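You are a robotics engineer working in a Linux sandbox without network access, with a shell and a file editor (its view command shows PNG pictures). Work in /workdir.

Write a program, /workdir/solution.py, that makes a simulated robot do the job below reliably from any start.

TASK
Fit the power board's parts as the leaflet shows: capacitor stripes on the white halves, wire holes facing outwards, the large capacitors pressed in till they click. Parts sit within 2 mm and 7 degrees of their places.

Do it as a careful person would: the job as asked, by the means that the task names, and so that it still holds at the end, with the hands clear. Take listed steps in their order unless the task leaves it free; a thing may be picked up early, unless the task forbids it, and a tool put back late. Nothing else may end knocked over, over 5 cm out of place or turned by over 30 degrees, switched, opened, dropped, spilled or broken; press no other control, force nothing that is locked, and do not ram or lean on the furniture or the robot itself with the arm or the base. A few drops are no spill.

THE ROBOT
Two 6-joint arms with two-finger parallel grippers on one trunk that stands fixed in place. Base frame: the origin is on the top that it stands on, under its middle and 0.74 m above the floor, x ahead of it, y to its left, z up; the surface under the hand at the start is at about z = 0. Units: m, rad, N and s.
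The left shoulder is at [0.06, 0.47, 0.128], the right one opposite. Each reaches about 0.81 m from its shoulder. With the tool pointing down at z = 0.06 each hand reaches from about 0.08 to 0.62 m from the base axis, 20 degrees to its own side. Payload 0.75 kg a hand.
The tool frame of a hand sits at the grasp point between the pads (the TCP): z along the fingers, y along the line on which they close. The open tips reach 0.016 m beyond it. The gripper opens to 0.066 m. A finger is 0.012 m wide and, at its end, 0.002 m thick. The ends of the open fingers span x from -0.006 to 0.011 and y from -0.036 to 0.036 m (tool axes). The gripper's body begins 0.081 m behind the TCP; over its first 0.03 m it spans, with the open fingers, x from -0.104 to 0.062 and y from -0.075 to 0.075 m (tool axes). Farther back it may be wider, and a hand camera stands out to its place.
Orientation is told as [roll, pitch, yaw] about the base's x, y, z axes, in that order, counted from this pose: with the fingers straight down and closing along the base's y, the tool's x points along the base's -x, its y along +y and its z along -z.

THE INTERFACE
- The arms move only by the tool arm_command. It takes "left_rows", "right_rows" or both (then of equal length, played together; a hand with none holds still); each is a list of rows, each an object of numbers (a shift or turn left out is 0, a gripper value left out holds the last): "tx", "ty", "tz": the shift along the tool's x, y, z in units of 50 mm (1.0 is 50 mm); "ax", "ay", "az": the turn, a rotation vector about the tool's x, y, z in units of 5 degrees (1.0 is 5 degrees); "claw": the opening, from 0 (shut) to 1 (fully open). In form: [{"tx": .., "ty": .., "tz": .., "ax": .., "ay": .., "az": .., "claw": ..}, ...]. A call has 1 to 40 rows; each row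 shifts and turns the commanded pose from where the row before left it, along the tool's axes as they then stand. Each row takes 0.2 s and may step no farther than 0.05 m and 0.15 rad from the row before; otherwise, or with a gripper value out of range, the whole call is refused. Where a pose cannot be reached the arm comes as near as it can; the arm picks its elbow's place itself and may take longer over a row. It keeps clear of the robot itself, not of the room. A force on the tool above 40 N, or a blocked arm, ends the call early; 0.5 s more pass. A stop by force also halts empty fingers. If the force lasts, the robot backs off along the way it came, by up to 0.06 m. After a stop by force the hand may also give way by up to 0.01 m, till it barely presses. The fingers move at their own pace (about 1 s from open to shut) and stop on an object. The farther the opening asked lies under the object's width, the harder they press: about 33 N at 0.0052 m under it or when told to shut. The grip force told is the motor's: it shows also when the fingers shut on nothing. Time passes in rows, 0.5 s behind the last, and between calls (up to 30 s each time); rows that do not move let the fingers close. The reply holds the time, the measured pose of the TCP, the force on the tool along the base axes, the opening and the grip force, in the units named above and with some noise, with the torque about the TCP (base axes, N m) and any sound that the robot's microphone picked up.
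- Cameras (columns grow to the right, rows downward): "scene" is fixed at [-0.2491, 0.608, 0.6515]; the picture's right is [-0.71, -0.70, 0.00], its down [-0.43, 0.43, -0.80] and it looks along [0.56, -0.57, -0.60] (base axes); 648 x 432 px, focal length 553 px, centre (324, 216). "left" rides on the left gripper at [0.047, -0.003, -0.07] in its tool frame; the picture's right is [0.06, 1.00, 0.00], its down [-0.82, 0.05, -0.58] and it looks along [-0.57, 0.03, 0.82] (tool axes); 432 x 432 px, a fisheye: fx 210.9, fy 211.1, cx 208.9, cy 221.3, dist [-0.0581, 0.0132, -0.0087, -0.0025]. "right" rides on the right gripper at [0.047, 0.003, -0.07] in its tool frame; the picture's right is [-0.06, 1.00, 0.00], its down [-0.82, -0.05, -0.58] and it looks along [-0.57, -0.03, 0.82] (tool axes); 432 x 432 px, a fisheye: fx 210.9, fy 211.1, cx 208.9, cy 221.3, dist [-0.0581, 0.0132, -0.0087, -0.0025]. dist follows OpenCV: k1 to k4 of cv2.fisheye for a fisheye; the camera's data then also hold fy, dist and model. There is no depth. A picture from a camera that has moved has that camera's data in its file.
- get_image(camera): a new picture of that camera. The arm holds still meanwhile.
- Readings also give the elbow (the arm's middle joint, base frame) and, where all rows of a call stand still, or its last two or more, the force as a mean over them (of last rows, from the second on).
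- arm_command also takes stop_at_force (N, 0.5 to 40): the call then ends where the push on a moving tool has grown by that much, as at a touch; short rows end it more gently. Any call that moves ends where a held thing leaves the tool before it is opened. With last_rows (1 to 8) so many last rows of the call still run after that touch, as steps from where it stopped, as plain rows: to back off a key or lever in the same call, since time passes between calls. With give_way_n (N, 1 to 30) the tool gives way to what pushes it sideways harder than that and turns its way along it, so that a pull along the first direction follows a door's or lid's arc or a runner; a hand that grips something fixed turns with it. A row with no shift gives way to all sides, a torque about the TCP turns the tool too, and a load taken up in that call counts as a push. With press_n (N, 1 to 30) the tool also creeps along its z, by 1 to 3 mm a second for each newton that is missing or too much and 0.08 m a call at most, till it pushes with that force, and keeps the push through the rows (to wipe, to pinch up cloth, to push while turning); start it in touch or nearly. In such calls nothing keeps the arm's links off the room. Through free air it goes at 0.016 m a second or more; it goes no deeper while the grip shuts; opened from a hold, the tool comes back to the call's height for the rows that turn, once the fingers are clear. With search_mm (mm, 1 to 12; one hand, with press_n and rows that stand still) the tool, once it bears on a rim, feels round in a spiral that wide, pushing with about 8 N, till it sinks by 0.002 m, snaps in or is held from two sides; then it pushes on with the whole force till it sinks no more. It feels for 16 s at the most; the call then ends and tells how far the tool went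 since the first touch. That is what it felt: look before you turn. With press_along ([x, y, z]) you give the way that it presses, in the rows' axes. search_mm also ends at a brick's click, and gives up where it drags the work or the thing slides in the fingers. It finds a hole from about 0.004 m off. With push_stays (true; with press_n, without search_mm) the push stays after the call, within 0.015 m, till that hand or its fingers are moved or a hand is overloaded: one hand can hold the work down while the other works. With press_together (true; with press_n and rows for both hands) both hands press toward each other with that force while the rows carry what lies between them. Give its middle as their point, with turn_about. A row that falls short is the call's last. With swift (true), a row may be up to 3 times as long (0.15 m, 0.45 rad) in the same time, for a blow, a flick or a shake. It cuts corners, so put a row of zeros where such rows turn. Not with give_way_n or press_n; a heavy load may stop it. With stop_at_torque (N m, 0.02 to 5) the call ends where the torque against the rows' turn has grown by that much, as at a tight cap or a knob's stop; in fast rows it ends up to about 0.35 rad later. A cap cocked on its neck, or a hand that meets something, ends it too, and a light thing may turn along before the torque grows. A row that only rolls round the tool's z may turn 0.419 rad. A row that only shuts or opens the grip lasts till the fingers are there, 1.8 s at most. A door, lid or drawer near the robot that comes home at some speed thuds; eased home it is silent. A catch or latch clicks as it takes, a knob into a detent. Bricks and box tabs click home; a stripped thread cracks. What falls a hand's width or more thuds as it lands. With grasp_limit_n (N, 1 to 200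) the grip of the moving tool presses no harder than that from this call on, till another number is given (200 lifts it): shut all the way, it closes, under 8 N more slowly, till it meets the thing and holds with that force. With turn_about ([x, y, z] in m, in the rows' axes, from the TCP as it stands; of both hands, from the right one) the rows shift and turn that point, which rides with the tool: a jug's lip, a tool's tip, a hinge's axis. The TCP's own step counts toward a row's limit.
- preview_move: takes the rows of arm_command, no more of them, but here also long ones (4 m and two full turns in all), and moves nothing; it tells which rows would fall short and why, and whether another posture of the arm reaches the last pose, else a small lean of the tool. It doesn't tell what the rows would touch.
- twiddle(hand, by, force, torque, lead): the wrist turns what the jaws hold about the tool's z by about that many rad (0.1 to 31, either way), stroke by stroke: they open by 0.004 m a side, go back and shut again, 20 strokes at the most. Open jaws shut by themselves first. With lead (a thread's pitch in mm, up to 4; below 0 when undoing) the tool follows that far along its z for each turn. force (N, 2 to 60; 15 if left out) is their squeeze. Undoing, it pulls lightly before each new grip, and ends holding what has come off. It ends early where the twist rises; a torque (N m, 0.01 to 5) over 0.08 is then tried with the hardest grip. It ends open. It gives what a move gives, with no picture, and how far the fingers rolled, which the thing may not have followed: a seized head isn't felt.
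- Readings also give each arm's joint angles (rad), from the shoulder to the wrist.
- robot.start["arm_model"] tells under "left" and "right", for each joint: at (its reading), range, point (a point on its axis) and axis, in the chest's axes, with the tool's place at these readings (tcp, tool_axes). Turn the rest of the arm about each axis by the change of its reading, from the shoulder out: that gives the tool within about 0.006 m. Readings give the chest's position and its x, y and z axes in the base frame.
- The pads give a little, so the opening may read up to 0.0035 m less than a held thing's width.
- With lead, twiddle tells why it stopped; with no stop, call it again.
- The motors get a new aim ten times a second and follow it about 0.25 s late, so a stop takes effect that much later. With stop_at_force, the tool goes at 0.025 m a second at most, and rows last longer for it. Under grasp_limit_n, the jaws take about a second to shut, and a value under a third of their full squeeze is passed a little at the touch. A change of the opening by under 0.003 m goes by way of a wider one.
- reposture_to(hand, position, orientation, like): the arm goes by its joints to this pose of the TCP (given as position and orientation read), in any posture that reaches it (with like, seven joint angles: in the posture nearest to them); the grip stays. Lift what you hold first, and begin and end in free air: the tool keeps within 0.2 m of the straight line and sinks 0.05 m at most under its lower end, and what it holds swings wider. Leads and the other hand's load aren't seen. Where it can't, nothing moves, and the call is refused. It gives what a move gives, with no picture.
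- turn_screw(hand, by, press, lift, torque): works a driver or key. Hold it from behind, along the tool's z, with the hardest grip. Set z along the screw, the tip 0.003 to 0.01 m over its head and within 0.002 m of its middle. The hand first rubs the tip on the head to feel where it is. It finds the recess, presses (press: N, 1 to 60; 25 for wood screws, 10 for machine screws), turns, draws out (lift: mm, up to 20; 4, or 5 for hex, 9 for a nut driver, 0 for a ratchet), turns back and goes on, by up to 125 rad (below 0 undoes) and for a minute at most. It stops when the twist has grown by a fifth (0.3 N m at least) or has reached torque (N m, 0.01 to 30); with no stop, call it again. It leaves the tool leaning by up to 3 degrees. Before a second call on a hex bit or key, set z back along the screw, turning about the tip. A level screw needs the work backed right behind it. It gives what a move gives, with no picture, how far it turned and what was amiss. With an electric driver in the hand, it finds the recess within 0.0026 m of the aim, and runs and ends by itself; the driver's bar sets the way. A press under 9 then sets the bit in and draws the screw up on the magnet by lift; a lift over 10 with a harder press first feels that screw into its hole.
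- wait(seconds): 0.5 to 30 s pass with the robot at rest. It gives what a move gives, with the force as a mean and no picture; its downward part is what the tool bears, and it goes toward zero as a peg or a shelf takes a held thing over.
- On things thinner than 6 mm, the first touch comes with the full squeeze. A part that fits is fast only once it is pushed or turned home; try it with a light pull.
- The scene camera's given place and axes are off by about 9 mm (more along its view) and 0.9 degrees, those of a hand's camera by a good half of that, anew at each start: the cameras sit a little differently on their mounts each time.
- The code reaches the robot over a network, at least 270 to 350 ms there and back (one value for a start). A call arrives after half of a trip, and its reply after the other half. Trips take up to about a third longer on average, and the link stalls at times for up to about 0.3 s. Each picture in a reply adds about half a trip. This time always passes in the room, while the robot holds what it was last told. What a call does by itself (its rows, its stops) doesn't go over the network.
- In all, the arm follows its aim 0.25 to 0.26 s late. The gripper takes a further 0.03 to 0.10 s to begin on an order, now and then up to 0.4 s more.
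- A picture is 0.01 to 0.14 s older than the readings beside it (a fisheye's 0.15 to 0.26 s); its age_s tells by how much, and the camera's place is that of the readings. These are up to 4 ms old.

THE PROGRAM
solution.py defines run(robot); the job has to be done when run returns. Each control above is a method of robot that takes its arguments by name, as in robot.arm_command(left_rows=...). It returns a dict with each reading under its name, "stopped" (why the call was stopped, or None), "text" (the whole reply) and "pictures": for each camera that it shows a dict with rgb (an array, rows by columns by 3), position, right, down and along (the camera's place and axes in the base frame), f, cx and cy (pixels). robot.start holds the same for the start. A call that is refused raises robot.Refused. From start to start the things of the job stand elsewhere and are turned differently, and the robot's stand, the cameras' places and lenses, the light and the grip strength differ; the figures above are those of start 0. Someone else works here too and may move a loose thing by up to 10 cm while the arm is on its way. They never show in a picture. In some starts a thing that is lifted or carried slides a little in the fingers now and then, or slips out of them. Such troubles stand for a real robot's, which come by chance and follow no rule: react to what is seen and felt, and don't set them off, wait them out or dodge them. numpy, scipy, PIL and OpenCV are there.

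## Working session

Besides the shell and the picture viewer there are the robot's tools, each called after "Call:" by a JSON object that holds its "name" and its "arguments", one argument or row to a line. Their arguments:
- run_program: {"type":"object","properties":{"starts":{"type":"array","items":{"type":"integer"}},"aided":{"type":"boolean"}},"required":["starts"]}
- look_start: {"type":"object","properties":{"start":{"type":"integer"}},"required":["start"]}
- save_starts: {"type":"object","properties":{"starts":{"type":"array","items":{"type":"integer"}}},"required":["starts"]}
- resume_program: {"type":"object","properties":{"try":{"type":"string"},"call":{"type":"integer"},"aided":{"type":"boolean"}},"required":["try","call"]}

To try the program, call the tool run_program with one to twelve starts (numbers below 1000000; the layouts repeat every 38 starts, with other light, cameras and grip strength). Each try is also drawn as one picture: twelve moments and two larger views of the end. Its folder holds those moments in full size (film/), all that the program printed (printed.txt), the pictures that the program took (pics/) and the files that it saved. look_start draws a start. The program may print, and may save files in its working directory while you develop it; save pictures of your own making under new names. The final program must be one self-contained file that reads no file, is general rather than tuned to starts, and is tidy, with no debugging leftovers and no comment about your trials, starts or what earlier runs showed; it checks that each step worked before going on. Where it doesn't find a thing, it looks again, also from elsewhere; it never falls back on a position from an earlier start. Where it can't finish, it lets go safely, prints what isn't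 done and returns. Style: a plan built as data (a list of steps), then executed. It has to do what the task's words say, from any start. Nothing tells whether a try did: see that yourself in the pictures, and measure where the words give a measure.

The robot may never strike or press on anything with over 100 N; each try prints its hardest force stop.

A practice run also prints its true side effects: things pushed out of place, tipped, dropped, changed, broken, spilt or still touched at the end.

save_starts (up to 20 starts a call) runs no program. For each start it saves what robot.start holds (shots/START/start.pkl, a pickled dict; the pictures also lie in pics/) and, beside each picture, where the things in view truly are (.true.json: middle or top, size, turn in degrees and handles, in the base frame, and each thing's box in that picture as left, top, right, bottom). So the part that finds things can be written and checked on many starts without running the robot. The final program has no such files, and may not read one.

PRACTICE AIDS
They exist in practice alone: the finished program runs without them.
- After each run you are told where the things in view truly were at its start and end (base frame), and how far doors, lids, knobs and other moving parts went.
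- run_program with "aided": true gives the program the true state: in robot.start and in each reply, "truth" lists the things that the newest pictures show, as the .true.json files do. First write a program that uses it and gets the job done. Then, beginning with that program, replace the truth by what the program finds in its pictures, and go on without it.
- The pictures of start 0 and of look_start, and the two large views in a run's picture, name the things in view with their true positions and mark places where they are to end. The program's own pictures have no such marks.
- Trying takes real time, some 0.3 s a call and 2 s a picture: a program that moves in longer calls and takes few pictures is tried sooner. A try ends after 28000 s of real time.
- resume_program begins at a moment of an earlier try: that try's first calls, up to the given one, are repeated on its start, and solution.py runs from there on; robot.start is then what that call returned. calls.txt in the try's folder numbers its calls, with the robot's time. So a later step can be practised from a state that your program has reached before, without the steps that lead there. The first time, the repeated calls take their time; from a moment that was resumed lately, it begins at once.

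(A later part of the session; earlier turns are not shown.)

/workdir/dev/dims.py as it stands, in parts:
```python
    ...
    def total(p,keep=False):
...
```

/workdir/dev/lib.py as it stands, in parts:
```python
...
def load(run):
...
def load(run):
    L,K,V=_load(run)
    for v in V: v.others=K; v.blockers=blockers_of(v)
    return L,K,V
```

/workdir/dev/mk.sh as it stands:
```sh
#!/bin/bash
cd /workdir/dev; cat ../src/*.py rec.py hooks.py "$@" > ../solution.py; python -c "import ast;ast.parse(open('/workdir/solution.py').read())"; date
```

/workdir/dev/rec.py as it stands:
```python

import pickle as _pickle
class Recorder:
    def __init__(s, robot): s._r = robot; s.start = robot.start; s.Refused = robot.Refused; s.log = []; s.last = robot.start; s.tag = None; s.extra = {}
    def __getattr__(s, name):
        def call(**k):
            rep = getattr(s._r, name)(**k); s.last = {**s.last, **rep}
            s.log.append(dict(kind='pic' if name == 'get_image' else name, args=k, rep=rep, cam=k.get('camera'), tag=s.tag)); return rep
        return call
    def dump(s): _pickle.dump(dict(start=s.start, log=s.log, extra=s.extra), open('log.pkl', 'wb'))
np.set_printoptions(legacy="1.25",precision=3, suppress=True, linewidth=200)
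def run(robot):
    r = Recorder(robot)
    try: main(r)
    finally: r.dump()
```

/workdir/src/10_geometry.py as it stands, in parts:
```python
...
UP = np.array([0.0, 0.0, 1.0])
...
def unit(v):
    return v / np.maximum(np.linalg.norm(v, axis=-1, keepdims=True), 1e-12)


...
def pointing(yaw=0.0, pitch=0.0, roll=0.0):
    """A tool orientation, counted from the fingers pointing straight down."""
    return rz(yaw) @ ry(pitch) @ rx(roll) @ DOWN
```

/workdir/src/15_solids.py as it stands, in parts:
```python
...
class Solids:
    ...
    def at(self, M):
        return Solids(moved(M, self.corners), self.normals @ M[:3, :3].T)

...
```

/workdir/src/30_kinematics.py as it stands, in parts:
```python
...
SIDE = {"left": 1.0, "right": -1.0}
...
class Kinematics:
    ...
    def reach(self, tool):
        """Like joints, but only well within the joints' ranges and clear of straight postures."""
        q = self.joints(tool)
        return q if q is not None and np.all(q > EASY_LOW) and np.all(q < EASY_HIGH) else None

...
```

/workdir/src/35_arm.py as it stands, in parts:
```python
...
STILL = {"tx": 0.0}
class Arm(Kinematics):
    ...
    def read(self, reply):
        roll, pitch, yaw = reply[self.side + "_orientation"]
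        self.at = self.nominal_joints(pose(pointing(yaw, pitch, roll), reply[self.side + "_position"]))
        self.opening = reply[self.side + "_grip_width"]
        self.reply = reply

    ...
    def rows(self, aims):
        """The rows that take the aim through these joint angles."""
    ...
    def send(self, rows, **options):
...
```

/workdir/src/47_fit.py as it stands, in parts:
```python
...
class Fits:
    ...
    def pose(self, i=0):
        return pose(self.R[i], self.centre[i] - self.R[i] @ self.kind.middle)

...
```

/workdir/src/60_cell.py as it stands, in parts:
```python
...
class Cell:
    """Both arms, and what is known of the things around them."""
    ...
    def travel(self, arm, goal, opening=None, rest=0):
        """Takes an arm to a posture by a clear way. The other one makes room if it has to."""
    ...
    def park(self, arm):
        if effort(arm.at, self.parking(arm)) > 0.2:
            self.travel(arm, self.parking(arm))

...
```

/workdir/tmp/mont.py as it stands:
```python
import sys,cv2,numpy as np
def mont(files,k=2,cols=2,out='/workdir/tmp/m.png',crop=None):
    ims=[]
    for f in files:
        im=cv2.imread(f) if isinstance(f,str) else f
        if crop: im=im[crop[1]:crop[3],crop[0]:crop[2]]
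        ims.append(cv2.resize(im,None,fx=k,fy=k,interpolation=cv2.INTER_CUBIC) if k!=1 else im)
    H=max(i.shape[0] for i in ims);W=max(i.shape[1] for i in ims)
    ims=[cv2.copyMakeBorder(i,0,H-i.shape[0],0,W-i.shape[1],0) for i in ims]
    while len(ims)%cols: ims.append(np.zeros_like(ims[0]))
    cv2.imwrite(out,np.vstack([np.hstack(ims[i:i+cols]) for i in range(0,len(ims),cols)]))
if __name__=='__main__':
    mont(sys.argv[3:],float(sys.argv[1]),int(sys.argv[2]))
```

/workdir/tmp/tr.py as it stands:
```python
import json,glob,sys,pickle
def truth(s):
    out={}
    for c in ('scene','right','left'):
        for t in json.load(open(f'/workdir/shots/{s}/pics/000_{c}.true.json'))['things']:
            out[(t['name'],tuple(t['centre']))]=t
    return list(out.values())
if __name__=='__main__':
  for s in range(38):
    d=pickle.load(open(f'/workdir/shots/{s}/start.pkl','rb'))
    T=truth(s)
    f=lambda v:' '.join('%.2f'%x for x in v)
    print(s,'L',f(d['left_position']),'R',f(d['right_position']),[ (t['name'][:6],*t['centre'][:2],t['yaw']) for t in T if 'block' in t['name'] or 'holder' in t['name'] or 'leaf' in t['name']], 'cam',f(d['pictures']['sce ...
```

Call:
{"name": "run_program", "arguments": {
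  "starts": [1,2,3,4,5,6],
  "aided": true
}}

```text
start 1: the program ran to its end; ended at 341 s after 257 calls; force stops 0; side effects: none; picture: runs/019_start1/film.png
truly, at the start (base frame, m): buzzer middle [0.464, -0.058, 0.01], turned -176.0 degrees; film capacitor middle [0.225, 0.18, 0.006], turned -68.0 degrees; screw terminal middle [0.171, 0.182, 0.006], turned 136.0 degrees; screw terminal middle [0.214, 0.451, 0.006], turned -14.0 degrees; choke middle [0.132, 0.058, 0.014], turned 97.0 degrees; small capacitor middle [0.09, 0.11, 0.008], turned 54.0 degrees; small capacitor middle [0.446, 0.439, 0.008], turned 98.0 degrees; power relay middle [0.259, -0.179, 0.023], turned 113.0 degrees; power relay middle [0.151, 0.114, 0.016], turned 21.0 degrees; power relay middle [0.4, -0.008, 0.016], turned 119.0 degrees; transformer middle [0.394, 0.139, 0.017], turned 140.0 degrees; heat sink middle [0.458, 0.07, 0.007], turned 173.0 degrees; large capacitor middle [0.168, 0.296, 0.013], turned 53.0 degrees; large capacitor middle [0.349, 0.182, 0.013], turned -119.0 degrees; clock module middle [0.409, -0.361, 0.017], turned -90.0 degrees; leaflet middle [0.589, -0.51, 0.133], turned -90.0 degrees
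truly, at the end (base frame, m): buzzer middle [0.464, -0.058, 0.01], turned -176.0 degrees; film capacitor middle [0.225, 0.18, 0.006], turned -68.0 degrees; screw terminal middle [0.171, 0.182, 0.006], turned 136.0 degrees; screw terminal middle [0.214, 0.451, 0.006], turned -14.0 degrees; choke middle [0.132, 0.058, 0.014], turned 97.0 degrees; small capacitor middle [0.09, 0.11, 0.008], turned 54.0 degrees; small capacitor middle [0.446, 0.439, 0.008], turned 98.0 degrees; power relay middle [0.259, -0.179, 0.023], turned 113.0 degrees; power relay middle [0.151, 0.114, 0.016], turned 21.0 degrees; power relay middle [0.4, -0.008, 0.016], turned 119.0 degrees; transformer middle [0.394, 0.139, 0.017], turned 140.0 degrees; heat sink middle [0.458, 0.07, 0.007], turned 173.0 degrees; large capacitor middle [0.168, 0.296, 0.013], turned 53.0 degrees; large capacitor middle [0.349, 0.182, 0.013], turned -119.0 degrees; spacer middle [0.235, -0.361, 0.025], turned -90.0 degrees; thumb nut middle [0.293, -0.361, 0.021], turned -90.0 degrees

start 2: the program ran to its end; ended at 350 s after 273 calls; force stops 0; side effects: none; picture: runs/019_start2/film.png
truly, at the start (base frame, m): buzzer middle [0.41, 0.11, 0.01], turned -9.0 degrees; film capacitor middle [0.404, -0.132, 0.006], turned -110.0 degrees; screw terminal middle [0.456, 0.1, 0.006], turned 132.0 degrees; screw terminal middle [0.261, 0.118, 0.006], turned 170.0 degrees; choke middle [0.384, 0.42, 0.014], turned -132.0 degrees; small capacitor middle [0.426, 0.075, 0.008], turned -124.0 degrees; small capacitor middle [0.217, 0.246, 0.023], turned -160.0 degrees; power relay middle [0.475, -0.156, 0.016], turned -10.0 degrees; power relay middle [0.212, 0.34, 0.022], turned 32.0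 degrees; power relay middle [0.125, 0.072, 0.016], turned -79.0 degrees; transformer middle [0.06, 0.084, 0.017], turned -144.0 degrees; heat sink middle [0.417, -0.042, 0.007], turned -30.0 degrees; large capacitor middle [0.305, 0.427, 0.013], turned 30.0 degrees; large capacitor middle [0.592, 0.302, 0.013], turned 87.0 degrees; clock module middle [0.409, -0.411, 0.017], turned -90.0 degrees; control knob middle [0.351, -0.387, 0.022], turned -90.0 degrees
truly, at the end (base frame, m): buzzer middle [0.41, 0.11, 0.01], turned -9.0 degrees; screw terminal middle [0.456, 0.1, 0.006], turned 132.0 degrees; screw terminal middle [0.261, 0.118, 0.006], turned 170.0 degrees; choke middle [0.384, 0.42, 0.014], turned -132.0 degrees; small capacitor middle [0.426, 0.075, 0.008], turned -124.0 degrees; small capacitor middle [0.217, 0.246, 0.023], turned -160.0 degrees; power relay middle [0.475, -0.156, 0.016], turned -10.0 degrees; power relay middle [0.212, 0.34, 0.022], turned 32.0 degrees; power relay middle [0.125, 0.072, 0.016], turned -79.0 degrees; transformer middle [0.06, 0.084, 0.017], turned -144.0 degrees; heat sink middle [0.417, -0.042, 0.007], turned -30.0 degrees; large capacitor middle [0.305, 0.427, 0.013], turned 30.0 degrees; large capacitor middle [0.592, 0.302, 0.013], turned 87.0 degrees; spacer middle [0.293, -0.363, 0.025], turned -90.0 degrees; spacer middle [0.235, -0.363, 0.025], turned -90.0 degrees; spacer middle [0.235, -0.411, 0.025], turned -90.0 degrees

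start 3: the program ran to its end; ended at 340 s after 264 calls; force stops 0; side effects: none; picture: runs/019_start3/film.png
truly, at the start (base frame, m): buzzer middle [0.44, 0.03, 0.01], turned 45.0 degrees; film capacitor middle [0.115, -0.075, 0.006], turned 75.0 degrees; screw terminal middle [0.184, 0.289, 0.006], turned -149.0 degrees; screw terminal middle [0.103, 0.298, 0.006], turned 56.0 degrees; choke middle [0.399, 0.061, 0.014], turned -168.0 degrees; small capacitor middle [0.085, -0.124, 0.008], turned -139.0 degrees; small capacitor middle [0.447, 0.389, 0.008], turned -90.0 degrees; power relay middle [0.167, 0.01, 0.016], turned 83.0 degrees; power relay middle [0.342, 0.38, 0.007], turned -145.0 degrees; power relay middle [0.173, 0.123, 0.016], turned 151.0 degrees; transformer middle [0.094, 0.026, 0.017], turned -27.0 degrees; heat sink middle [0.465, -0.15, 0.007], turned 89.0 degrees; large capacitor middle [0.363, 0.103, 0.012], turned -121.0 degrees; large capacitor middle [0.455, -0.035, 0.013], turned 108.0 degrees; power board holder middle [0.275, -0.02, 0.014], turned -90.0 degrees; narrow parts block middle [0.325, -0.215, 0.006], turned -90.0 degrees
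truly, at the end (base frame, m): buzzer middle [0.44, 0.03, 0.01], turned 45.0 degrees; film capacitor middle [0.115, -0.075, 0.006], turned 75.0 degrees; screw terminal middle [0.184, 0.289, 0.006], turned -149.0 degrees; screw terminal middle [0.103, 0.298, 0.006], turned 56.0 degrees; choke middle [0.399, 0.061, 0.014], turned -168.0 degrees; small capacitor middle [0.085, -0.124, 0.008], turned -139.0 degrees; small capacitor middle [0.447, 0.389, 0.008], turned -90.0 degrees; power relay middle [0.167, 0.01, 0.016], turned 83.0 degrees; power relay middle [0.342, 0.38, 0.007], turned -145.0 degrees; power relay middle [0.173, 0.123, 0.016], turned 151.0 degrees; transformer middle [0.094, 0.026, 0.017], turned -27.0 degrees; heat sink middle [0.465, -0.15, 0.007], turned 89.0 degrees; large capacitor middle [0.363, 0.103, 0.012], turned -121.0 degrees; large capacitor middle [0.455, -0.035, 0.013], turned 108.0 degrees; spacer middle [0.293, -0.363, 0.025], turned -90.0 degrees; spacer middle [0.235, -0.363, 0.025], turned -90.0 degrees

start 4: the program ran to its end; ended at 346 s after 265 calls; force stops 0; side effects: none; picture: runs/019_start4/film.png
truly, at the start (base frame, m): buzzer middle [0.46, 0.012, 0.01], turned 163.0 degrees; film capacitor middle [0.24, 0.324, 0.019], turned 78.0 degrees; screw terminal middle [0.422, -0.026, 0.006], turned -170.0 degrees; screw terminal middle [0.0, 0.168, 0.006], turned -65.0 degrees; choke middle [0.39, 0.117, 0.014], turned -165.0 degrees; small capacitor middle [0.139, -0.144, 0.008], turned 64.0 degrees; small capacitor middle [0.483, 0.223, 0.008], turned -125.0 degrees; power relay middle [0.43, -0.136, 0.016], turned 53.0 degrees; power relay middle [0.125, 0.122, 0.016], turned 1.0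 degrees; power relay middle [0.244, 0.424, 0.016], turned -107.0 degrees; transformer middle [0.338, 0.425, 0.017], turned 74.0 degrees; heat sink middle [0.274, -0.236, 0.028], turned 6.0 degrees; large capacitor middle [0.462, 0.387, 0.013], turned 36.0 degrees; large capacitor middle [0.37, 0.33, 0.03], turned 26.0 degrees; clock module middle [0.409, -0.411, 0.017], turned -90.0 degrees; control knob middle [0.351, -0.387, 0.022], turned -90.0 degrees
truly, at the end (base frame, m): buzzer middle [0.46, 0.012, 0.01], turned 163.0 degrees; film capacitor middle [0.24, 0.324, 0.019], turned 78.0 degrees; screw terminal middle [0.422, -0.026, 0.006], turned -170.0 degrees; screw terminal middle [0.0, 0.168, 0.006], turned -65.0 degrees; choke middle [0.39, 0.117, 0.014], turned -165.0 degrees; small capacitor middle [0.139, -0.144, 0.008], turned 64.0 degrees; small capacitor middle [0.483, 0.223, 0.008], turned -125.0 degrees; power relay middle [0.43, -0.136, 0.016], turned 53.0 degrees; power relay middle [0.125, 0.122, 0.016], turned 1.0 degrees; power relay middle [0.244, 0.424, 0.016], turned -107.0 degrees; transformer middle [0.338, 0.425, 0.017], turned 74.0 degrees; heat sink middle [0.274, -0.236, 0.028], turned 6.0 degrees; large capacitor middle [0.462, 0.387, 0.013], turned 36.0 degrees; large capacitor middle [0.37, 0.33, 0.03], turned 26.0 degrees; spacer middle [0.293, -0.363, 0.025], turned -90.0 degrees; spacer middle [0.235, -0.363, 0.025], turned -90.0 degrees

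start 5: the program ran to its end; ended at 398 s after 285 calls; force stops 0; side effects: none; picture: runs/019_start5/film.png
truly, at the start (base frame, m): buzzer middle [0.39, -0.117, 0.01], turned 18.0 degrees; film capacitor middle [0.406, 0.108, 0.006], turned -120.0 degrees; screw terminal middle [0.378, 0.019, 0.006], turned -116.0 degrees; screw terminal middle [0.154, 0.335, 0.006], turned -12.0 degrees; choke middle [0.186, 0.191, 0.01], turned -87.0 degrees; small capacitor middle [0.394, -0.175, 0.008], turned 147.0 degrees; small capacitor middle [0.248, 0.321, 0.023], turned 20.0 degrees; power relay middle [0.316, -0.234, 0.023], turned -127.0 degrees; power relay middle [0.374, 0.405, 0.016], turned -118.0 degrees; power relay middle [0.238, 0.412, 0.016], turned -146.0 degrees; transformer middle [0.147, 0.261, 0.017], turned 160.0 degrees; heat sink middle [0.113, -0.135, 0.007], turned 72.0 degrees; large capacitor middle [0.158, 0.054, 0.013], turned -68.0 degrees; large capacitor middle [0.618, 0.249, 0.013], turned 15.0 degrees; clock module middle [0.409, -0.411, 0.017], turned -90.0 degrees; control knob middle [0.351, -0.387, 0.022], turned -90.0 degrees
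truly, at the end (base frame, m): buzzer middle [0.39, -0.117, 0.01], turned 18.0 degrees; film capacitor middle [0.406, 0.108, 0.006], turned -120.0 degrees; screw terminal middle [0.378, 0.019, 0.006], turned -116.0 degrees; screw terminal middle [0.154, 0.335, 0.006], turned -12.0 degrees; choke middle [0.186, 0.191, 0.01], turned -87.0 degrees; small capacitor middle [0.394, -0.175, 0.008], turned 147.0 degrees; small capacitor middle [0.248, 0.321, 0.023], turned 20.0 degrees; power relay middle [0.316, -0.234, 0.023], turned -127.0 degrees; power relay middle [0.374, 0.405, 0.016], turned -118.0 degrees; power relay middle [0.238, 0.412, 0.016], turned -146.0 degrees; transformer middle [0.147, 0.261, 0.017], turned 160.0 degrees; heat sink middle [0.113, -0.135, 0.007], turned 72.0 degrees; large capacitor middle [0.158, 0.054, 0.013], turned -68.0 degrees; large capacitor middle [0.618, 0.249, 0.013], turned 15.0 degrees; spacer middle [0.293, -0.363, 0.025], turned -90.0 degrees; spacer middle [0.235, -0.363, 0.025], turned -90.0 degrees

start 6: the program ran to its end; ended at 355 s after 266 calls; force stops 0; side effects: none; picture: runs/019_start6/film.png
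truly, at the start (base frame, m): buzzer middle [0.342, -0.271, 0.016], turned 4.0 degrees; film capacitor middle [0.455, 0.29, 0.019], turned 119.0 degrees; screw terminal middle [0.369, -0.104, 0.006], turned -100.0 degrees; screw terminal middle [0.312, 0.095, 0.006], turned -147.0 degrees; choke middle [0.119, 0.188, 0.014], turned -127.0 degrees; small capacitor middle [0.412, -0.142, 0.008], turned -17.0 degrees; small capacitor middle [0.282, 0.219, 0.022], turned -179.0 degrees; power relay middle [0.451, -0.075, 0.016], turned 137.0 degrees; power relay middle [0.427, 0.038, 0.016], turned 162.0 degrees; power relay middle [0.295, 0.375, 0.016], turned -54.0 degrees; transformer middle [0.184, 0.383, 0.017], turned -67.0 degrees; heat sink middle [0.504, -0.25, 0.007], turned 168.0 degrees; large capacitor middle [0.389, 0.214, 0.03], turned 119.0 degrees; large capacitor middle [0.112, 0.024, 0.013], turned -133.0 degrees; power board holder middle [0.275, -0.07, 0.014], turned -90.0 degrees; leaflet middle [0.588, 0.011, 0.133], turned -89.0 degrees
truly, at the end (base frame, m): buzzer middle [0.342, -0.271, 0.016], turned 4.0 degrees; film capacitor middle [0.455, 0.29, 0.019], turned 119.0 degrees; screw terminal middle [0.369, -0.104, 0.006], turned -100.0 degrees; screw terminal middle [0.312, 0.095, 0.006], turned -147.0 degrees; choke middle [0.119, 0.188, 0.014], turned -127.0 degrees; small capacitor middle [0.412, -0.142, 0.008], turned -17.0 degrees; small capacitor middle [0.282, 0.219, 0.022], turned -179.0 degrees; power relay middle [0.451, -0.075, 0.016], turned 137.0 degrees; power relay middle [0.427, 0.038, 0.016], turned 162.0 degrees; power relay middle [0.295, 0.375, 0.016], turned -54.0 degrees; transformer middle [0.184, 0.383, 0.017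], turned -67.0 degrees; heat sink middle [0.504, -0.25, 0.007], turned 168.0 degrees; large capacitor middle [0.389, 0.214, 0.03], turned 119.0 degrees; large capacitor middle [0.112, 0.024, 0.013], turned -133.0 degrees; spacer middle [0.235, -0.365, 0.025], turned -90.0 degrees; thumb nut middle [0.293, -0.365, 0.021], turned -90.0 degrees
```

```bash
cd /workdir/dev; cat > w5.py <<'EOF'
exec(open('lib.py').read())
np.set_printoptions(formatter={'float':lambda x:'%6.2f'%x})
O=[o for s in range(1,7) for o in pickle.load(open(f'/workdir/runs/019_start{s}/log.pkl','rb'))['extra']['out']]
print(len(O),'settle ok',np.mean([o['ok'] for o in O]),'calls',np.mean([o['n'] for o in O]),'resid',np.std([(o['P0']-o['G'])[:3,3]*1e3 for o in O],0))
for v in range(7):
    S=[o for o in O if o['var']==v]
    E=np.array([(o['P1']-o['want'])[:3,3]*1e3 for o in S]); 
    rad=np.array([unit((o['P1'][:3,3]-[0.06,0.47*SIDE[o['side']],0])*[1,1,0]) for o in S]); tan=np.cross(UP,rad)
    e=np.c_[(E*rad).sum(1),(E*tan).sum(1),E[:,2]]
    dq=np.array([(o['q1']-o['qw'])*1e3 for o in S])
    print(v,len(S),'mean',e.mean(0),'std',e.std(0),'lat<0.7: %.2f'%np.mean(np.hypot(e[:,0],e[:,1])<0.7),'dq',dq.std(0))
EOF
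python w5.py
```

```text
336 settle ok 0.25595238095238093 calls 2.613095238095238 resid [  0.59   0.57   0.95]
0 48 mean [  0.43   0.11   1.52] std [  0.69   0.53   1.31] lat<0.7: 0.46 dq [  0.81   3.08   2.84   2.18   3.88   3.16]
1 48 mean [  0.30   0.18   1.71] std [  0.77   0.82   1.28] lat<0.7: 0.21 dq [  0.88   3.40   3.43   3.51   4.85   3.03]
2 48 mean [ -0.31  -0.03   0.60] std [  0.99   0.68   1.34] lat<0.7: 0.35 dq [  0.68   1.99   4.57   3.21   4.13   2.84]
3 48 mean [ -0.77   0.15   0.08] std [  0.86   0.62   1.20] lat<0.7: 0.27 dq [  0.61   2.27   4.55   2.75   4.69   3.40]
4 48 mean [  0.04  -0.04   0.01] std [  0.19   0.14   0.39] lat<0.7: 0.98 dq [  0.35   1.14   1.06   0.67   1.46   0.66]
5 48 mean [  0.01   0.02   0.19] std [  0.14   0.11   0.22] lat<0.7: 1.00 dq [  0.33   0.68   0.95   0.73   0.90   0.66]
6 48 mean [  0.16  -0.17   1.41] std [  0.81   0.54   1.31] lat<0.7: 0.50 dq [  0.54   3.09   2.75   2.83   3.97   1.75]
```

```bash
cd /workdir/dev; cat > w6.py <<'EOF'
exec(open('w1.py').read().split("if __name__")[0])
import matplotlib
EOF
python -c "import matplotlib" 2>&1; python w1.py 019_start1 20 100 | cut -c1-175
```

```text
Traceback (most recent call last):
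  File "<string>", line 1, in <module>
    import matplotlib
ModuleNotFoundError: No module named 'matplotlib'
  21.4 l cmd daim [   0.0   34.8    0.0    0.0    0.0    0.0] dq [  -0.2   11.8    1.4    0.3   -6.1   -1.3] aim-q [   0.6   -7.2   -5.5    1.5    1.9    1.8] [  -0.6    2.3  
  22.7 l cmd daim [   0.0  -32.2  -16.6    0.0    7.7   -6.4] dq [   2.1   -9.4   -8.2   -0.5    7.7   -0.7] aim-q [  -1.5  -30.0  -13.9    2.0    1.9   -3.8] [  -0.4   -0.8  
  23.9 l cmd daim [   0.0   26.9   -0.0  -11.8    3.9    9.4] dq [  -0.1    0.4   -1.7   -8.3   -0.5    4.5] aim-q [  -1.5   -3.5  -12.2   -1.5    6.2    1.0] [  -2.3    3.5  
  25.2 l cmd daim [  -0.0    2.5    0.0    9.2    3.8   -0.0] dq [   0.4    0.7    0.4    4.1    5.2    3.1] aim-q [  -1.8   -1.7  -12.6    3.6    4.9   -2.0] [  -1.5    3.2  
  26.4 l cmd daim [   0.0    1.4   -0.0    0.0    0.0   -6.3] dq [   0.0    0.4    0.8   -0.0   -1.2   -6.0] aim-q [  -1.8   -0.7  -13.4    3.6    6.1   -2.4] [  -1.6    2.9  
  27.5 l cmd daim [   0.0    4.0   23.0    0.0  -22.2    0.0] dq [  -1.3    6.0   11.6    6.1  -13.6   -5.3] aim-q [  -0.5   -2.6   -2.0   -2.5   -2.4    2.9] [  -0.5   -0.1  
  28.7 l cmd daim [  -4.0  -29.8  -21.1   -2.7   15.4    3.2] dq [   1.0    1.0  -20.8   -5.2   20.8    4.6] aim-q [  -5.5  -33.4   -2.3   -0.1   -7.8    1.5] [  -1.3   -0.1  
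  29.9 l cmd daim [   0.0    0.0   -0.0    0.0   11.1    0.0] dq [  -2.4   -1.8   -1.2    0.0    2.9    0.5] aim-q [  -3.0  -31.7   -1.1   -0.1    0.3    1.0] [   1.8   -3.3  
  31.2 l cmd daim [   0.0   29.6    0.0    9.5    2.1    0.0] dq [  -1.1    1.1    2.6    5.5    1.0    1.2] aim-q [  -1.9   -3.1   -3.7    4.0    1.4   -0.2] [   0.7   -0.5  
  33.2 l cmd daim [   0.0    4.0   20.1    0.0  -21.8    0.0] dq [  -0.5    5.3   18.8    5.4  -19.3   -4.3] aim-q [  -1.4   -4.4   -2.4   -1.5   -1.0    4.2] [  -0.6   -0.6  
  34.4 l cmd daim [   3.0  -36.0  -13.3   -8.4    4.2   -0.5] dq [   0.4   -8.9   -9.4   -8.1    5.9    0.1] aim-q [   1.2  -31.5   -6.3   -1.8   -2.7    3.5] [   1.1   -3.9  
  35.7 l cmd daim [   0.0    0.0    0.0   10.6    0.0    0.0] dq [   0.1    0.8   -4.4    4.5    3.4   -0.3] aim-q [   1.0  -32.3   -2.0    4.3   -6.1    3.8] [  -0.5   -0.8  
  36.9 l cmd daim [   0.0    0.0   -0.0   -0.0    7.5    0.0] dq [   0.1   -2.3   -1.1    0.6    1.2   -0.1] aim-q [   0.9  -30.0   -0.9    3.6    0.2    3.9] [   2.4   -5.8  
  38.2 l cmd daim [  -0.0   29.5    0.0    0.0    0.0   -0.0] dq [  -0.0    1.1    5.0    4.6   -3.5   -1.5] aim-q [   1.0   -1.6   -5.9   -1.0    3.7    5.4] [   0.5   -0.6  
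  39.2 l cmd daim [   0.0    0.1    0.1    0.0   -0.1   -0.0] dq [   0.1   -0.1    1.2    0.0   -1.1    0.1] aim-q [   0.9   -1.5   -7.0   -1.0    4.6    5.3] [  -0.2    0.0  
  40.4 l cmd daim [   0.8  -28.9   17.3  -10.6  -14.4    0.7] dq [   0.0    0.7    7.7   -5.0   -3.3    0.5] aim-q [   1.7  -31.1    2.6   -6.6   -6.5    5.4] [   2.4   -4.8  
  41.7 l cmd daim [   0.0   -5.4    0.0   -0.0   -7.2    0.0] dq [   2.1   -5.5    3.1   -9.5   -8.5    6.1] aim-q [  -0.4  -30.9   -0.5    2.9   -5.2   -0.7] [   3.0   -6.4  
  42.9 l cmd daim [   0.0   -4.8    0.0    3.3   -0.0   -0.0] dq [  -0.4   -3.9    3.2    5.1   -3.0   -2.1] aim-q [   0.0  -31.8   -3.7    1.2   -2.2    1.4] [   1.8   -4.1  
  44.1 l cmd daim [   0.0    0.0    0.0   -0.0   -7.8    0.0] dq [  -0.5   -4.2    0.4   -0.3   -3.3   -0.4] aim-q [   0.5  -27.6   -4.1    1.5   -6.7    1.7] [   2.4   -4.5  
  45.8 l cmd daim [   0.0    0.0    0.0    0.0    0.0    0.0] dq [   0.0   -0.2   -0.4    0.0    0.6   -0.0] aim-q [   0.5  -27.4   -3.7    1.5   -7.3    1.7] [   1.4   -4.1  
  47.0 l cmd daim [  -0.0   30.9  -18.9    0.9   21.4   -4.7] dq [  -0.1    3.6   -5.2    0.3    7.2   -0.2] aim-q [   0.6   -0.2  -17.4    2.2    6.8   -2.8] [  -2.3    5.8  
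  48.2 l cmd daim [   0.0    0.0    0.0    0.0    0.0   -0.5] dq [   0.2    0.5   -1.1   -0.0    0.6    0.2] aim-q [   0.4   -0.7  -16.3    2.2    6.3   -3.5] [  -1.9    3.0  
  49.3 l cmd daim [  -0.0    8.6   -0.0    0.0    0.0   -0.0] dq [   0.0   13.4   -6.1    0.7    6.8   -0.2] aim-q [   0.4   -5.5  -10.2    1.5   -0.5   -3.3] [  -2.5    4.7  
  50.5 l cmd daim [   0.0  -29.2    0.0   -0.0   -0.0   -0.5] dq [   0.5   -6.7   -0.7    2.6    0.2   -7.4] aim-q [  -0.0  -28.0   -9.6   -1.1   -0.7    3.6] [   0.6   -3.0  
  51.8 l cmd daim [   0.0    0.0    0.0   -7.7    0.0   10.0] dq [  -0.8   -0.5   -0.6   -3.0    1.3    6.2] aim-q [   0.7  -27.5   -9.0   -5.8   -2.0    7.4] [   1.8   -2.8  
  52.8 l cmd daim [  -0.0   35.1   -0.0    0.0    0.0   -0.0] dq [  -0.1    7.3   -1.0   -4.4   -4.7    8.3] aim-q [   0.8    0.3   -7.9   -1.4    2.7   -1.0] [   0.1   -0.6  
  54.0 l cmd daim [   0.0  -35.3   12.6    7.4    3.6   -6.2] dq [   0.6   -7.4   10.9    1.8    2.0   -4.0] aim-q [   0.2  -27.6   -6.3    4.2    4.3   -3.2] [   2.9   -6.3  
  55.3 l cmd daim [   0.0   -5.3    0.0   -0.0  -16.1   -1.0] dq [   0.6   -9.1    4.8    1.2  -16.2    0.2] aim-q [  -0.4  -23.8  -11.1    3.0    4.4   -4.3] [   2.6   -5.8  
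  57.3 l cmd daim [  -0.0   33.5   -0.0    0.0    0.0   -0.0] dq [  -0.7    9.9    0.8    1.4    2.7   -1.1] aim-q [   0.3   -0.1  -11.9    1.6    1.7   -3.2] [  -0.4    1.2  
  58.5 l cmd daim [   0.0  -26.2  -20.2   -0.0   19.9   -2.6] dq [   0.9    2.1  -21.5    0.0   19.4   -4.1] aim-q [  -0.6  -28.5  -10.5    1.6    2.2   -1.7] [   1.4   -3.7  
  59.8 l cmd daim [   0.0   -0.0   -0.0    0.0    7.7   -0.0] dq [  -0.1   -0.2   -0.7    0.1    3.8   -2.1] aim-q [  -0.5  -28.2   -9.8    1.5    6.1    0.4] [   1.6   -1.7  
  61.0 l cmd daim [  -0.0   29.3   -0.0    0.0    0.0    7.4] dq [  -0.3    7.1    1.5    0.7    5.5    6.4] aim-q [  -0.2   -6.1  -11.3    0.7    0.6    1.4] [  -1.9    4.1  
  62.3 l cmd daim [   0.0  -27.8    0.0   -0.0   -6.8   -7.7] dq [   0.2   -6.0   -0.7   -1.3   -3.8   -4.3] aim-q [  -0.4  -27.8  -10.6    2.0   -2.3   -2.1] [   1.3   -4.6  
  63.3 l cmd daim [  -0.0   28.9   21.7    0.0  -13.9   -0.0] dq [  -0.2    4.1   11.6    0.9  -12.3   -0.6] aim-q [  -0.2   -3.0   -0.5    1.1   -4.0   -1.5] [   0.2    0.2  
  64.5 l cmd daim [  -3.4  -32.9  -17.9   -0.0   10.4    6.4] dq [  -0.2   -3.5   -7.3   -1.5    9.5    4.3] aim-q [  -3.3  -32.4  -11.1    2.7   -3.0    0.6] [   0.9   -1.2  
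  65.8 l cmd daim [   0.0   -0.0    0.0   -0.0   -6.2    0.0] dq [  -0.6   -2.6   -2.8   -0.4   -1.7    2.5] aim-q [  -2.7  -29.8   -8.3    3.0   -7.6   -1.9] [  -0.3   -1.3  
  67.0 l cmd daim [  -0.0   27.0   -0.0    0.0    0.0   -7.2] dq [  -0.0    2.3    0.4    2.0   -7.7  -11.7] aim-q [  -2.7   -5.1   -8.7    1.0    0.2    2.6] [  -1.9    4.1  
  68.2 l cmd daim [   0.0    0.0    0.0    0.0    8.3    8.7] dq [  -0.0    0.1    0.5   -2.2    1.6   11.7] aim-q [  -2.6   -5.2   -9.2    3.2    6.9   -0.4] [   0.0    0.8  
  70.3 l cmd daim [   0.0    4.9   21.9    0.0  -24.4    0.0] dq [  -0.0    0.9   20.6   -1.4  -19.9    2.5] aim-q [  -2.6   -1.2   -7.9    4.6    2.4   -2.9] [  -0.5   -0.4  
  71.5 l cmd daim [   0.0  -33.4  -20.3    1.3   21.0   -8.3] dq [  -0.7   -3.0  -20.1    6.1   25.6  -11.7] aim-q [  -1.9  -31.5   -8.1   -0.2   -2.2    0.4] [   1.5   -3.2  
  72.6 l cmd daim [   0.0    0.1    0.1    0.0   -0.1   -0.0] dq [  -0.1   -2.2    0.6   -0.1   -1.2   -0.0] aim-q [  -1.8  -29.3   -8.5   -0.1   -1.2    0.5] [   1.7   -2.9  
  73.8 l cmd daim [   3.8    0.0   18.3   -8.6   -8.7    8.0] dq [   0.9   -2.1    8.5   -6.5   -2.6    3.0] aim-q [   1.1  -27.2    1.3   -2.1   -7.3    5.5] [   3.0   -6.6  
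  75.0 l cmd daim [   0.0    0.0   -0.0    9.2   -6.6   -0.0] dq [  -0.2    0.2    0.0    6.4   -6.9    4.8] aim-q [   1.2  -27.4    1.3    0.7   -7.0    0.7] [   2.0   -4.9  
  76.3 l cmd daim [   0.0    0.0    0.0    0.0    0.0   -6.8] dq [   0.5   -0.3    0.7   -0.7    0.3   -3.2] aim-q [   0.7  -27.1    0.5    1.4   -7.3   -2.8] [   3.0   -5.7  
  77.5 l cmd daim [   0.0    0.0    0.0    0.0    0.0   -0.1] dq [  -0.1   -0.4    0.3    0.0    0.1   -0.1] aim-q [   0.8  -26.7    0.3    1.4   -7.4   -2.9] [   2.5   -5.2  
  79.1 l cmd daim [   0.0    0.0    0.0    0.0    0.0    0.0] dq [  -0.5   -1.4    1.9    1.4   -1.9   -1.0] aim-q [   1.3  -25.3   -1.6   -0.0   -5.5   -1.9] [   2.0   -5.5  
  80.4 l cmd daim [  -0.0   23.1  -18.2   -8.6   11.4    6.1] dq [   0.3    1.6   -6.7   -9.0    4.0    4.2] aim-q [   1.0   -3.9  -13.1    0.4    1.9    0.0] [  -2.6    5.3  
  81.6 l cmd daim [  -0.0    2.3   -0.0   10.0    0.0   -8.0] dq [   0.3    0.6    0.1    8.1   -3.2   -9.3] aim-q [   0.7   -2.2  -13.2    2.3    5.1    1.3] [  -1.3    2.0  
  82.8 l cmd daim [   0.0    0.0   -0.0   -8.8    0.8    9.2] dq [   0.1    1.1    0.1   -4.2    4.7    9.5] aim-q [   0.6   -3.3  -13.3   -2.3    1.2    1.0] [  -1.4    4.3  
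  83.9 l cmd daim [  -0.0   11.0   -0.0    0.0    0.0   -0.0] dq [  -0.2   11.3   -1.7   -2.4    1.9    0.6] aim-q [   0.8   -3.5  -11.6    0.1   -0.7    0.4] [  -2.4    3.2  
  86.8 l cmd daim [ -38.5  147.6 -253.8    7.9   94.8 -1242.6] dq [ -32.9  148.0 -250.9    4.8   90.9 -1236.4] aim-q [  -4.8   -3.9  -14.5    3.3    3.2   -5.8] [  -3.7    6.5
  88.0 l cmd daim [  -0.9    0.6   -0.9   -7.4    1.2   -1.3] dq [  -4.3    1.4   -1.0    0.0   -0.4   -4.3] aim-q [  -1.4   -4.7  -14.4   -4.1    4.8   -2.7] [  -2.6    5.2  
  89.2 l cmd daim [   0.0    0.0    0.0   12.2   -0.0   -0.0] dq [   0.8    1.2   -1.7    5.1    1.5   -2.4] aim-q [  -2.2   -6.0  -12.7    2.9    3.3   -0.4] [  -1.8    3.3  
  90.5 l cmd daim [   0.0    0.0    0.0    0.0    0.0    3.8] dq [   0.0   -0.1   -0.2   -0.0    0.3    0.0] aim-q [  -2.2   -5.9  -12.5    2.9    3.0    3.4] [  -2.1    4.3  
  91.7 l cmd daim [   0.0    0.0    0.0    0.0    0.0    0.5] dq [  -1.0    0.4   -0.6    2.3    0.1    0.5] aim-q [  -1.2   -6.3  -11.9    0.6    2.9    3.5] [  -2.0    4.4  
  92.9 l cmd daim [  -0.0   11.9   -0.0    0.0    0.0    0.0] dq [   0.2   11.6    1.0   -0.9    2.1    4.5] aim-q [  -1.4   -6.0  -12.9    1.5    0.8   -1.0] [  -1.7    4.2  
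  94.2 l cmd daim [   5.3  -36.0   15.6  -12.8   -4.6   -2.6] dq [   1.1  -11.7    7.3   -7.5   -4.1   -1.2] aim-q [   2.8  -30.3   -4.6   -3.8    0.3   -2.4] [   2.5   -6.0  
  95.4 l cmd daim [   0.0   -4.7    0.0   10.2   -6.2   -0.0] dq [   2.6   -3.6    1.1   -1.5    0.8    2.9] aim-q [   0.2  -31.4   -5.7    7.9   -6.7   -5.3] [   3.6   -5.5  
  96.6 l cmd daim [   0.0    0.0    0.0    0.0   -4.7   -0.0] dq [  -1.0   -2.2    2.9    9.0  -11.1   -2.2] aim-q [   1.2  -29.3   -8.6   -1.1   -0.3   -3.1] [   3.7   -5.3  
  97.9 l cmd daim [   0.0    0.0    0.0   -8.0    0.0    0.0] dq [   0.1   -0.6    0.0   -1.9   -0.1   -4.5] aim-q [   1.1  -28.6   -8.6   -7.2   -0.1    1.3] [   2.3   -5.0  
  99.9 l cmd daim [  -0.0   32.5   -0.0    0.0    0.0   -0.0] dq [   0.1    9.3    0.5   -7.6    2.3    1.9] aim-q [   1.0   -5.4   -9.1    0.3   -2.5   -0.6] [  -1.1    5.5  
```

```bash
cd /workdir/dev; cat > x2.py <<'EOF'
def main(r):
    c = Cell(r); out = r.extra['out'] = []
    for a in c.arms: c.park(a)
    a = c.arms[1]; T = pose(pointing(0.5), (0.25, -0.02, 0.1)); c.travel(a, a.reach(T), rest=3)
    a.send(a.rows([a.aim - [0, 0.012, 0, 0, 0, 0]]) + [STILL] * 3); base = a.aim.copy(); sign = 1
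    for k in range(64):
        n = [1, 4, 8, 13, 20, 40, 8, 3][k // 2 % 8]; total = [0.008] * 6 + [0.0016, 0.0012]; total = total[k // 2 % 8]
        q0, aim0 = a.at.copy(), a.aim.copy()
        a.send(a.rows([aim0 + [0, sign * total * (i + 1) / n, 0, 0, 0, 0] for i in range(n)])); sign = -sign
        out.append(dict(var=k // 2 % 8, q0=q0, q1=a.at.copy()))
EOF
./mk.sh x2.py
```

```text
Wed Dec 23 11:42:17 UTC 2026
```

Call:
{"name": "run_program", "arguments": {
  "starts": [1,2,3],
  "aided": true
}}

```text
start 1: the program ran to its end; ended at 220 s after 70 calls; force stops 0; side effects: none; picture: runs/020_start1/film.png
truly, at the start (base frame, m): buzzer middle [0.464, -0.058, 0.01], turned -176.0 degrees; film capacitor middle [0.225, 0.18, 0.006], turned -68.0 degrees; screw terminal middle [0.171, 0.182, 0.006], turned 136.0 degrees; screw terminal middle [0.214, 0.451, 0.006], turned -14.0 degrees; choke middle [0.132, 0.058, 0.014], turned 97.0 degrees; small capacitor middle [0.09, 0.11, 0.008], turned 54.0 degrees; small capacitor middle [0.446, 0.439, 0.008], turned 98.0 degrees; power relay middle [0.259, -0.179, 0.023], turned 113.0 degrees; power relay middle [0.151, 0.114, 0.016], turned 21.0 degrees; power relay middle [0.4, -0.008, 0.016], turned 119.0 degrees; transformer middle [0.394, 0.139, 0.017], turned 140.0 degrees; heat sink middle [0.458, 0.07, 0.007], turned 173.0 degrees; large capacitor middle [0.168, 0.296, 0.013], turned 53.0 degrees; large capacitor middle [0.349, 0.182, 0.013], turned -119.0 degrees; clock module middle [0.409, -0.361, 0.017], turned -90.0 degrees; leaflet middle [0.589, -0.51, 0.133], turned -90.0 degrees
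truly, at the end (base frame, m): buzzer middle [0.464, -0.058, 0.01], turned -176.0 degrees; film capacitor middle [0.225, 0.18, 0.006], turned -68.0 degrees; screw terminal middle [0.171, 0.182, 0.006], turned 136.0 degrees; screw terminal middle [0.214, 0.451, 0.006], turned -14.0 degrees; choke middle [0.132, 0.058, 0.014], turned 97.0 degrees; small capacitor middle [0.09, 0.11, 0.008], turned 54.0 degrees; small capacitor middle [0.446, 0.439, 0.008], turned 98.0 degrees; power relay middle [0.259, -0.179, 0.023], turned 113.0 degrees; power relay middle [0.151, 0.114, 0.016], turned 21.0 degrees; power relay middle [0.4, -0.008, 0.016], turned 119.0 degrees; transformer middle [0.394, 0.139, 0.017], turned 140.0 degrees; heat sink middle [0.458, 0.07, 0.007], turned 173.0 degrees; large capacitor middle [0.168, 0.296, 0.013], turned 53.0 degrees; large capacitor middle [0.349, 0.182, 0.013], turned -119.0 degrees; power board holder middle [0.275, 0.03, 0.014], turned -90.0 degrees; narrow parts block middle [0.272, -0.178, 0.006], turned -87.0 degrees

start 2: the program ran to its end; ended at 216 s after 70 calls; force stops 0; side effects: none; picture: runs/020_start2/film.png
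truly, at the start (base frame, m): buzzer middle [0.41, 0.11, 0.01], turned -9.0 degrees; film capacitor middle [0.404, -0.132, 0.006], turned -110.0 degrees; screw terminal middle [0.456, 0.1, 0.006], turned 132.0 degrees; screw terminal middle [0.261, 0.118, 0.006], turned 170.0 degrees; choke middle [0.384, 0.42, 0.014], turned -132.0 degrees; small capacitor middle [0.426, 0.075, 0.008], turned -124.0 degrees; small capacitor middle [0.217, 0.246, 0.023], turned -160.0 degrees; power relay middle [0.475, -0.156, 0.016], turned -10.0 degrees; power relay middle [0.212, 0.34, 0.022], turned 32.0 degrees; power relay middle [0.125, 0.072, 0.016], turned -79.0 degrees; transformer middle [0.06, 0.084, 0.017], turned -144.0 degrees; heat sink middle [0.417, -0.042, 0.007], turned -30.0 degrees; large capacitor middle [0.305, 0.427, 0.013], turned 30.0 degrees; large capacitor middle [0.592, 0.302, 0.013], turned 87.0 degrees; clock module middle [0.409, -0.411, 0.017], turned -90.0 degrees; control knob middle [0.351, -0.387, 0.022], turned -90.0 degrees
truly, at the end (base frame, m): buzzer middle [0.41, 0.11, 0.01], turned -9.0 degrees; film capacitor middle [0.404, -0.132, 0.006], turned -110.0 degrees; screw terminal middle [0.456, 0.1, 0.006], turned 132.0 degrees; screw terminal middle [0.261, 0.118, 0.006], turned 170.0 degrees; choke middle [0.384, 0.42, 0.014], turned -132.0 degrees; small capacitor middle [0.426, 0.075, 0.008], turned -124.0 degrees; small capacitor middle [0.217, 0.246, 0.023], turned -160.0 degrees; power relay middle [0.475, -0.156, 0.016], turned -10.0 degrees; power relay middle [0.212, 0.34, 0.022], turned 32.0 degrees; power relay middle [0.125, 0.072, 0.016], turned -79.0 degrees; transformer middle [0.06, 0.084, 0.017], turned -144.0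 degrees; heat sink middle [0.417, -0.042, 0.007], turned -30.0 degrees; large capacitor middle [0.305, 0.427, 0.013], turned 30.0 degrees; large capacitor middle [0.592, 0.302, 0.013], turned 87.0 degrees; power board holder middle [0.275, -0.02, 0.014], turned -90.0 degrees; narrow parts block middle [0.325, -0.215, 0.006], turned -90.0 degrees

start 3: the program ran to its end; ended at 220 s after 70 calls; force stops 0; side effects: none; picture: runs/020_start3/film.png
truly, at the start (base frame, m): buzzer middle [0.44, 0.03, 0.01], turned 45.0 degrees; film capacitor middle [0.115, -0.075, 0.006], turned 75.0 degrees; screw terminal middle [0.184, 0.289, 0.006], turned -149.0 degrees; screw terminal middle [0.103, 0.298, 0.006], turned 56.0 degrees; choke middle [0.399, 0.061, 0.014], turned -168.0 degrees; small capacitor middle [0.085, -0.124, 0.008], turned -139.0 degrees; small capacitor middle [0.447, 0.389, 0.008], turned -90.0 degrees; power relay middle [0.167, 0.01, 0.016], turned 83.0 degrees; power relay middle [0.342, 0.38, 0.007], turned -145.0 degrees; power relay middle [0.173, 0.123, 0.016], turned 151.0 degrees; transformer middle [0.094, 0.026, 0.017], turned -27.0 degrees; heat sink middle [0.465, -0.15, 0.007], turned 89.0 degrees; large capacitor middle [0.363, 0.103, 0.012], turned -121.0 degrees; large capacitor middle [0.455, -0.035, 0.013], turned 108.0 degrees; power board holder middle [0.275, -0.02, 0.014], turned -90.0 degrees; narrow parts block middle [0.325, -0.215, 0.006], turned -90.0 degrees
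truly, at the end (base frame, m): buzzer middle [0.44, 0.03, 0.01], turned 45.0 degrees; film capacitor middle [0.115, -0.075, 0.006], turned 75.0 degrees; screw terminal middle [0.184, 0.289, 0.006], turned -149.0 degrees; screw terminal middle [0.103, 0.298, 0.006], turned 56.0 degrees; choke middle [0.399, 0.061, 0.014], turned -168.0 degrees; small capacitor middle [0.085, -0.124, 0.008], turned -139.0 degrees; small capacitor middle [0.447, 0.389, 0.008], turned -90.0 degrees; power relay middle [0.167, 0.01, 0.016], turned 83.0 degrees; power relay middle [0.342, 0.38, 0.007], turned -145.0 degrees; power relay middle [0.173, 0.123, 0.016], turned 151.0 degrees; transformer middle [0.094, 0.026, 0.017], turned -27.0 degrees; heat sink middle [0.465, -0.15, 0.007], turned 89.0 degrees; large capacitor middle [0.363, 0.103, 0.012], turned -121.0 degrees; large capacitor middle [0.455, -0.035, 0.013], turned 108.0 degrees; power board holder middle [0.275, -0.02, 0.014], turned -90.0 degrees; wide parts block middle [0.332, 0.258, 0.006], turned -90.0 degrees
```

```bash
cd /workdir/dev; cat > w7.py <<'EOF'
exec(open('lib.py').read())
np.set_printoptions(formatter={'float':lambda x:'%6.2f'%x})
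O=[o for s in range(1,4) for o in pickle.load(open(f'/workdir/runs/020_start{s}/log.pkl','rb'))['extra']['out']]
for v in range(8):
    dq=np.array([(o['q1']-o['q0'])*1e3 for o in O if o['var']==v]); print(v,len(dq),np.sqrt((dq**2).mean(0)))
EOF
python w7.py
```

```text
0 24 [  0.58   0.79   2.60   1.19   4.72   0.93]
1 24 [  0.50   0.53   2.40   1.19   5.29   1.76]
2 24 [  0.42   0.69   2.32   1.27   4.20   0.74]
3 24 [  0.53   1.04   2.15   1.40   5.17   0.89]
4 24 [  0.60   0.83   2.49   1.93   4.96   1.54]
5 24 [  0.65   1.03   2.70   1.35   4.83   1.08]
6 24 [  0.39   0.59   2.09   0.64   1.42   0.80]
7 24 [  0.20   0.29   0.71   0.48   0.75   0.29]
```

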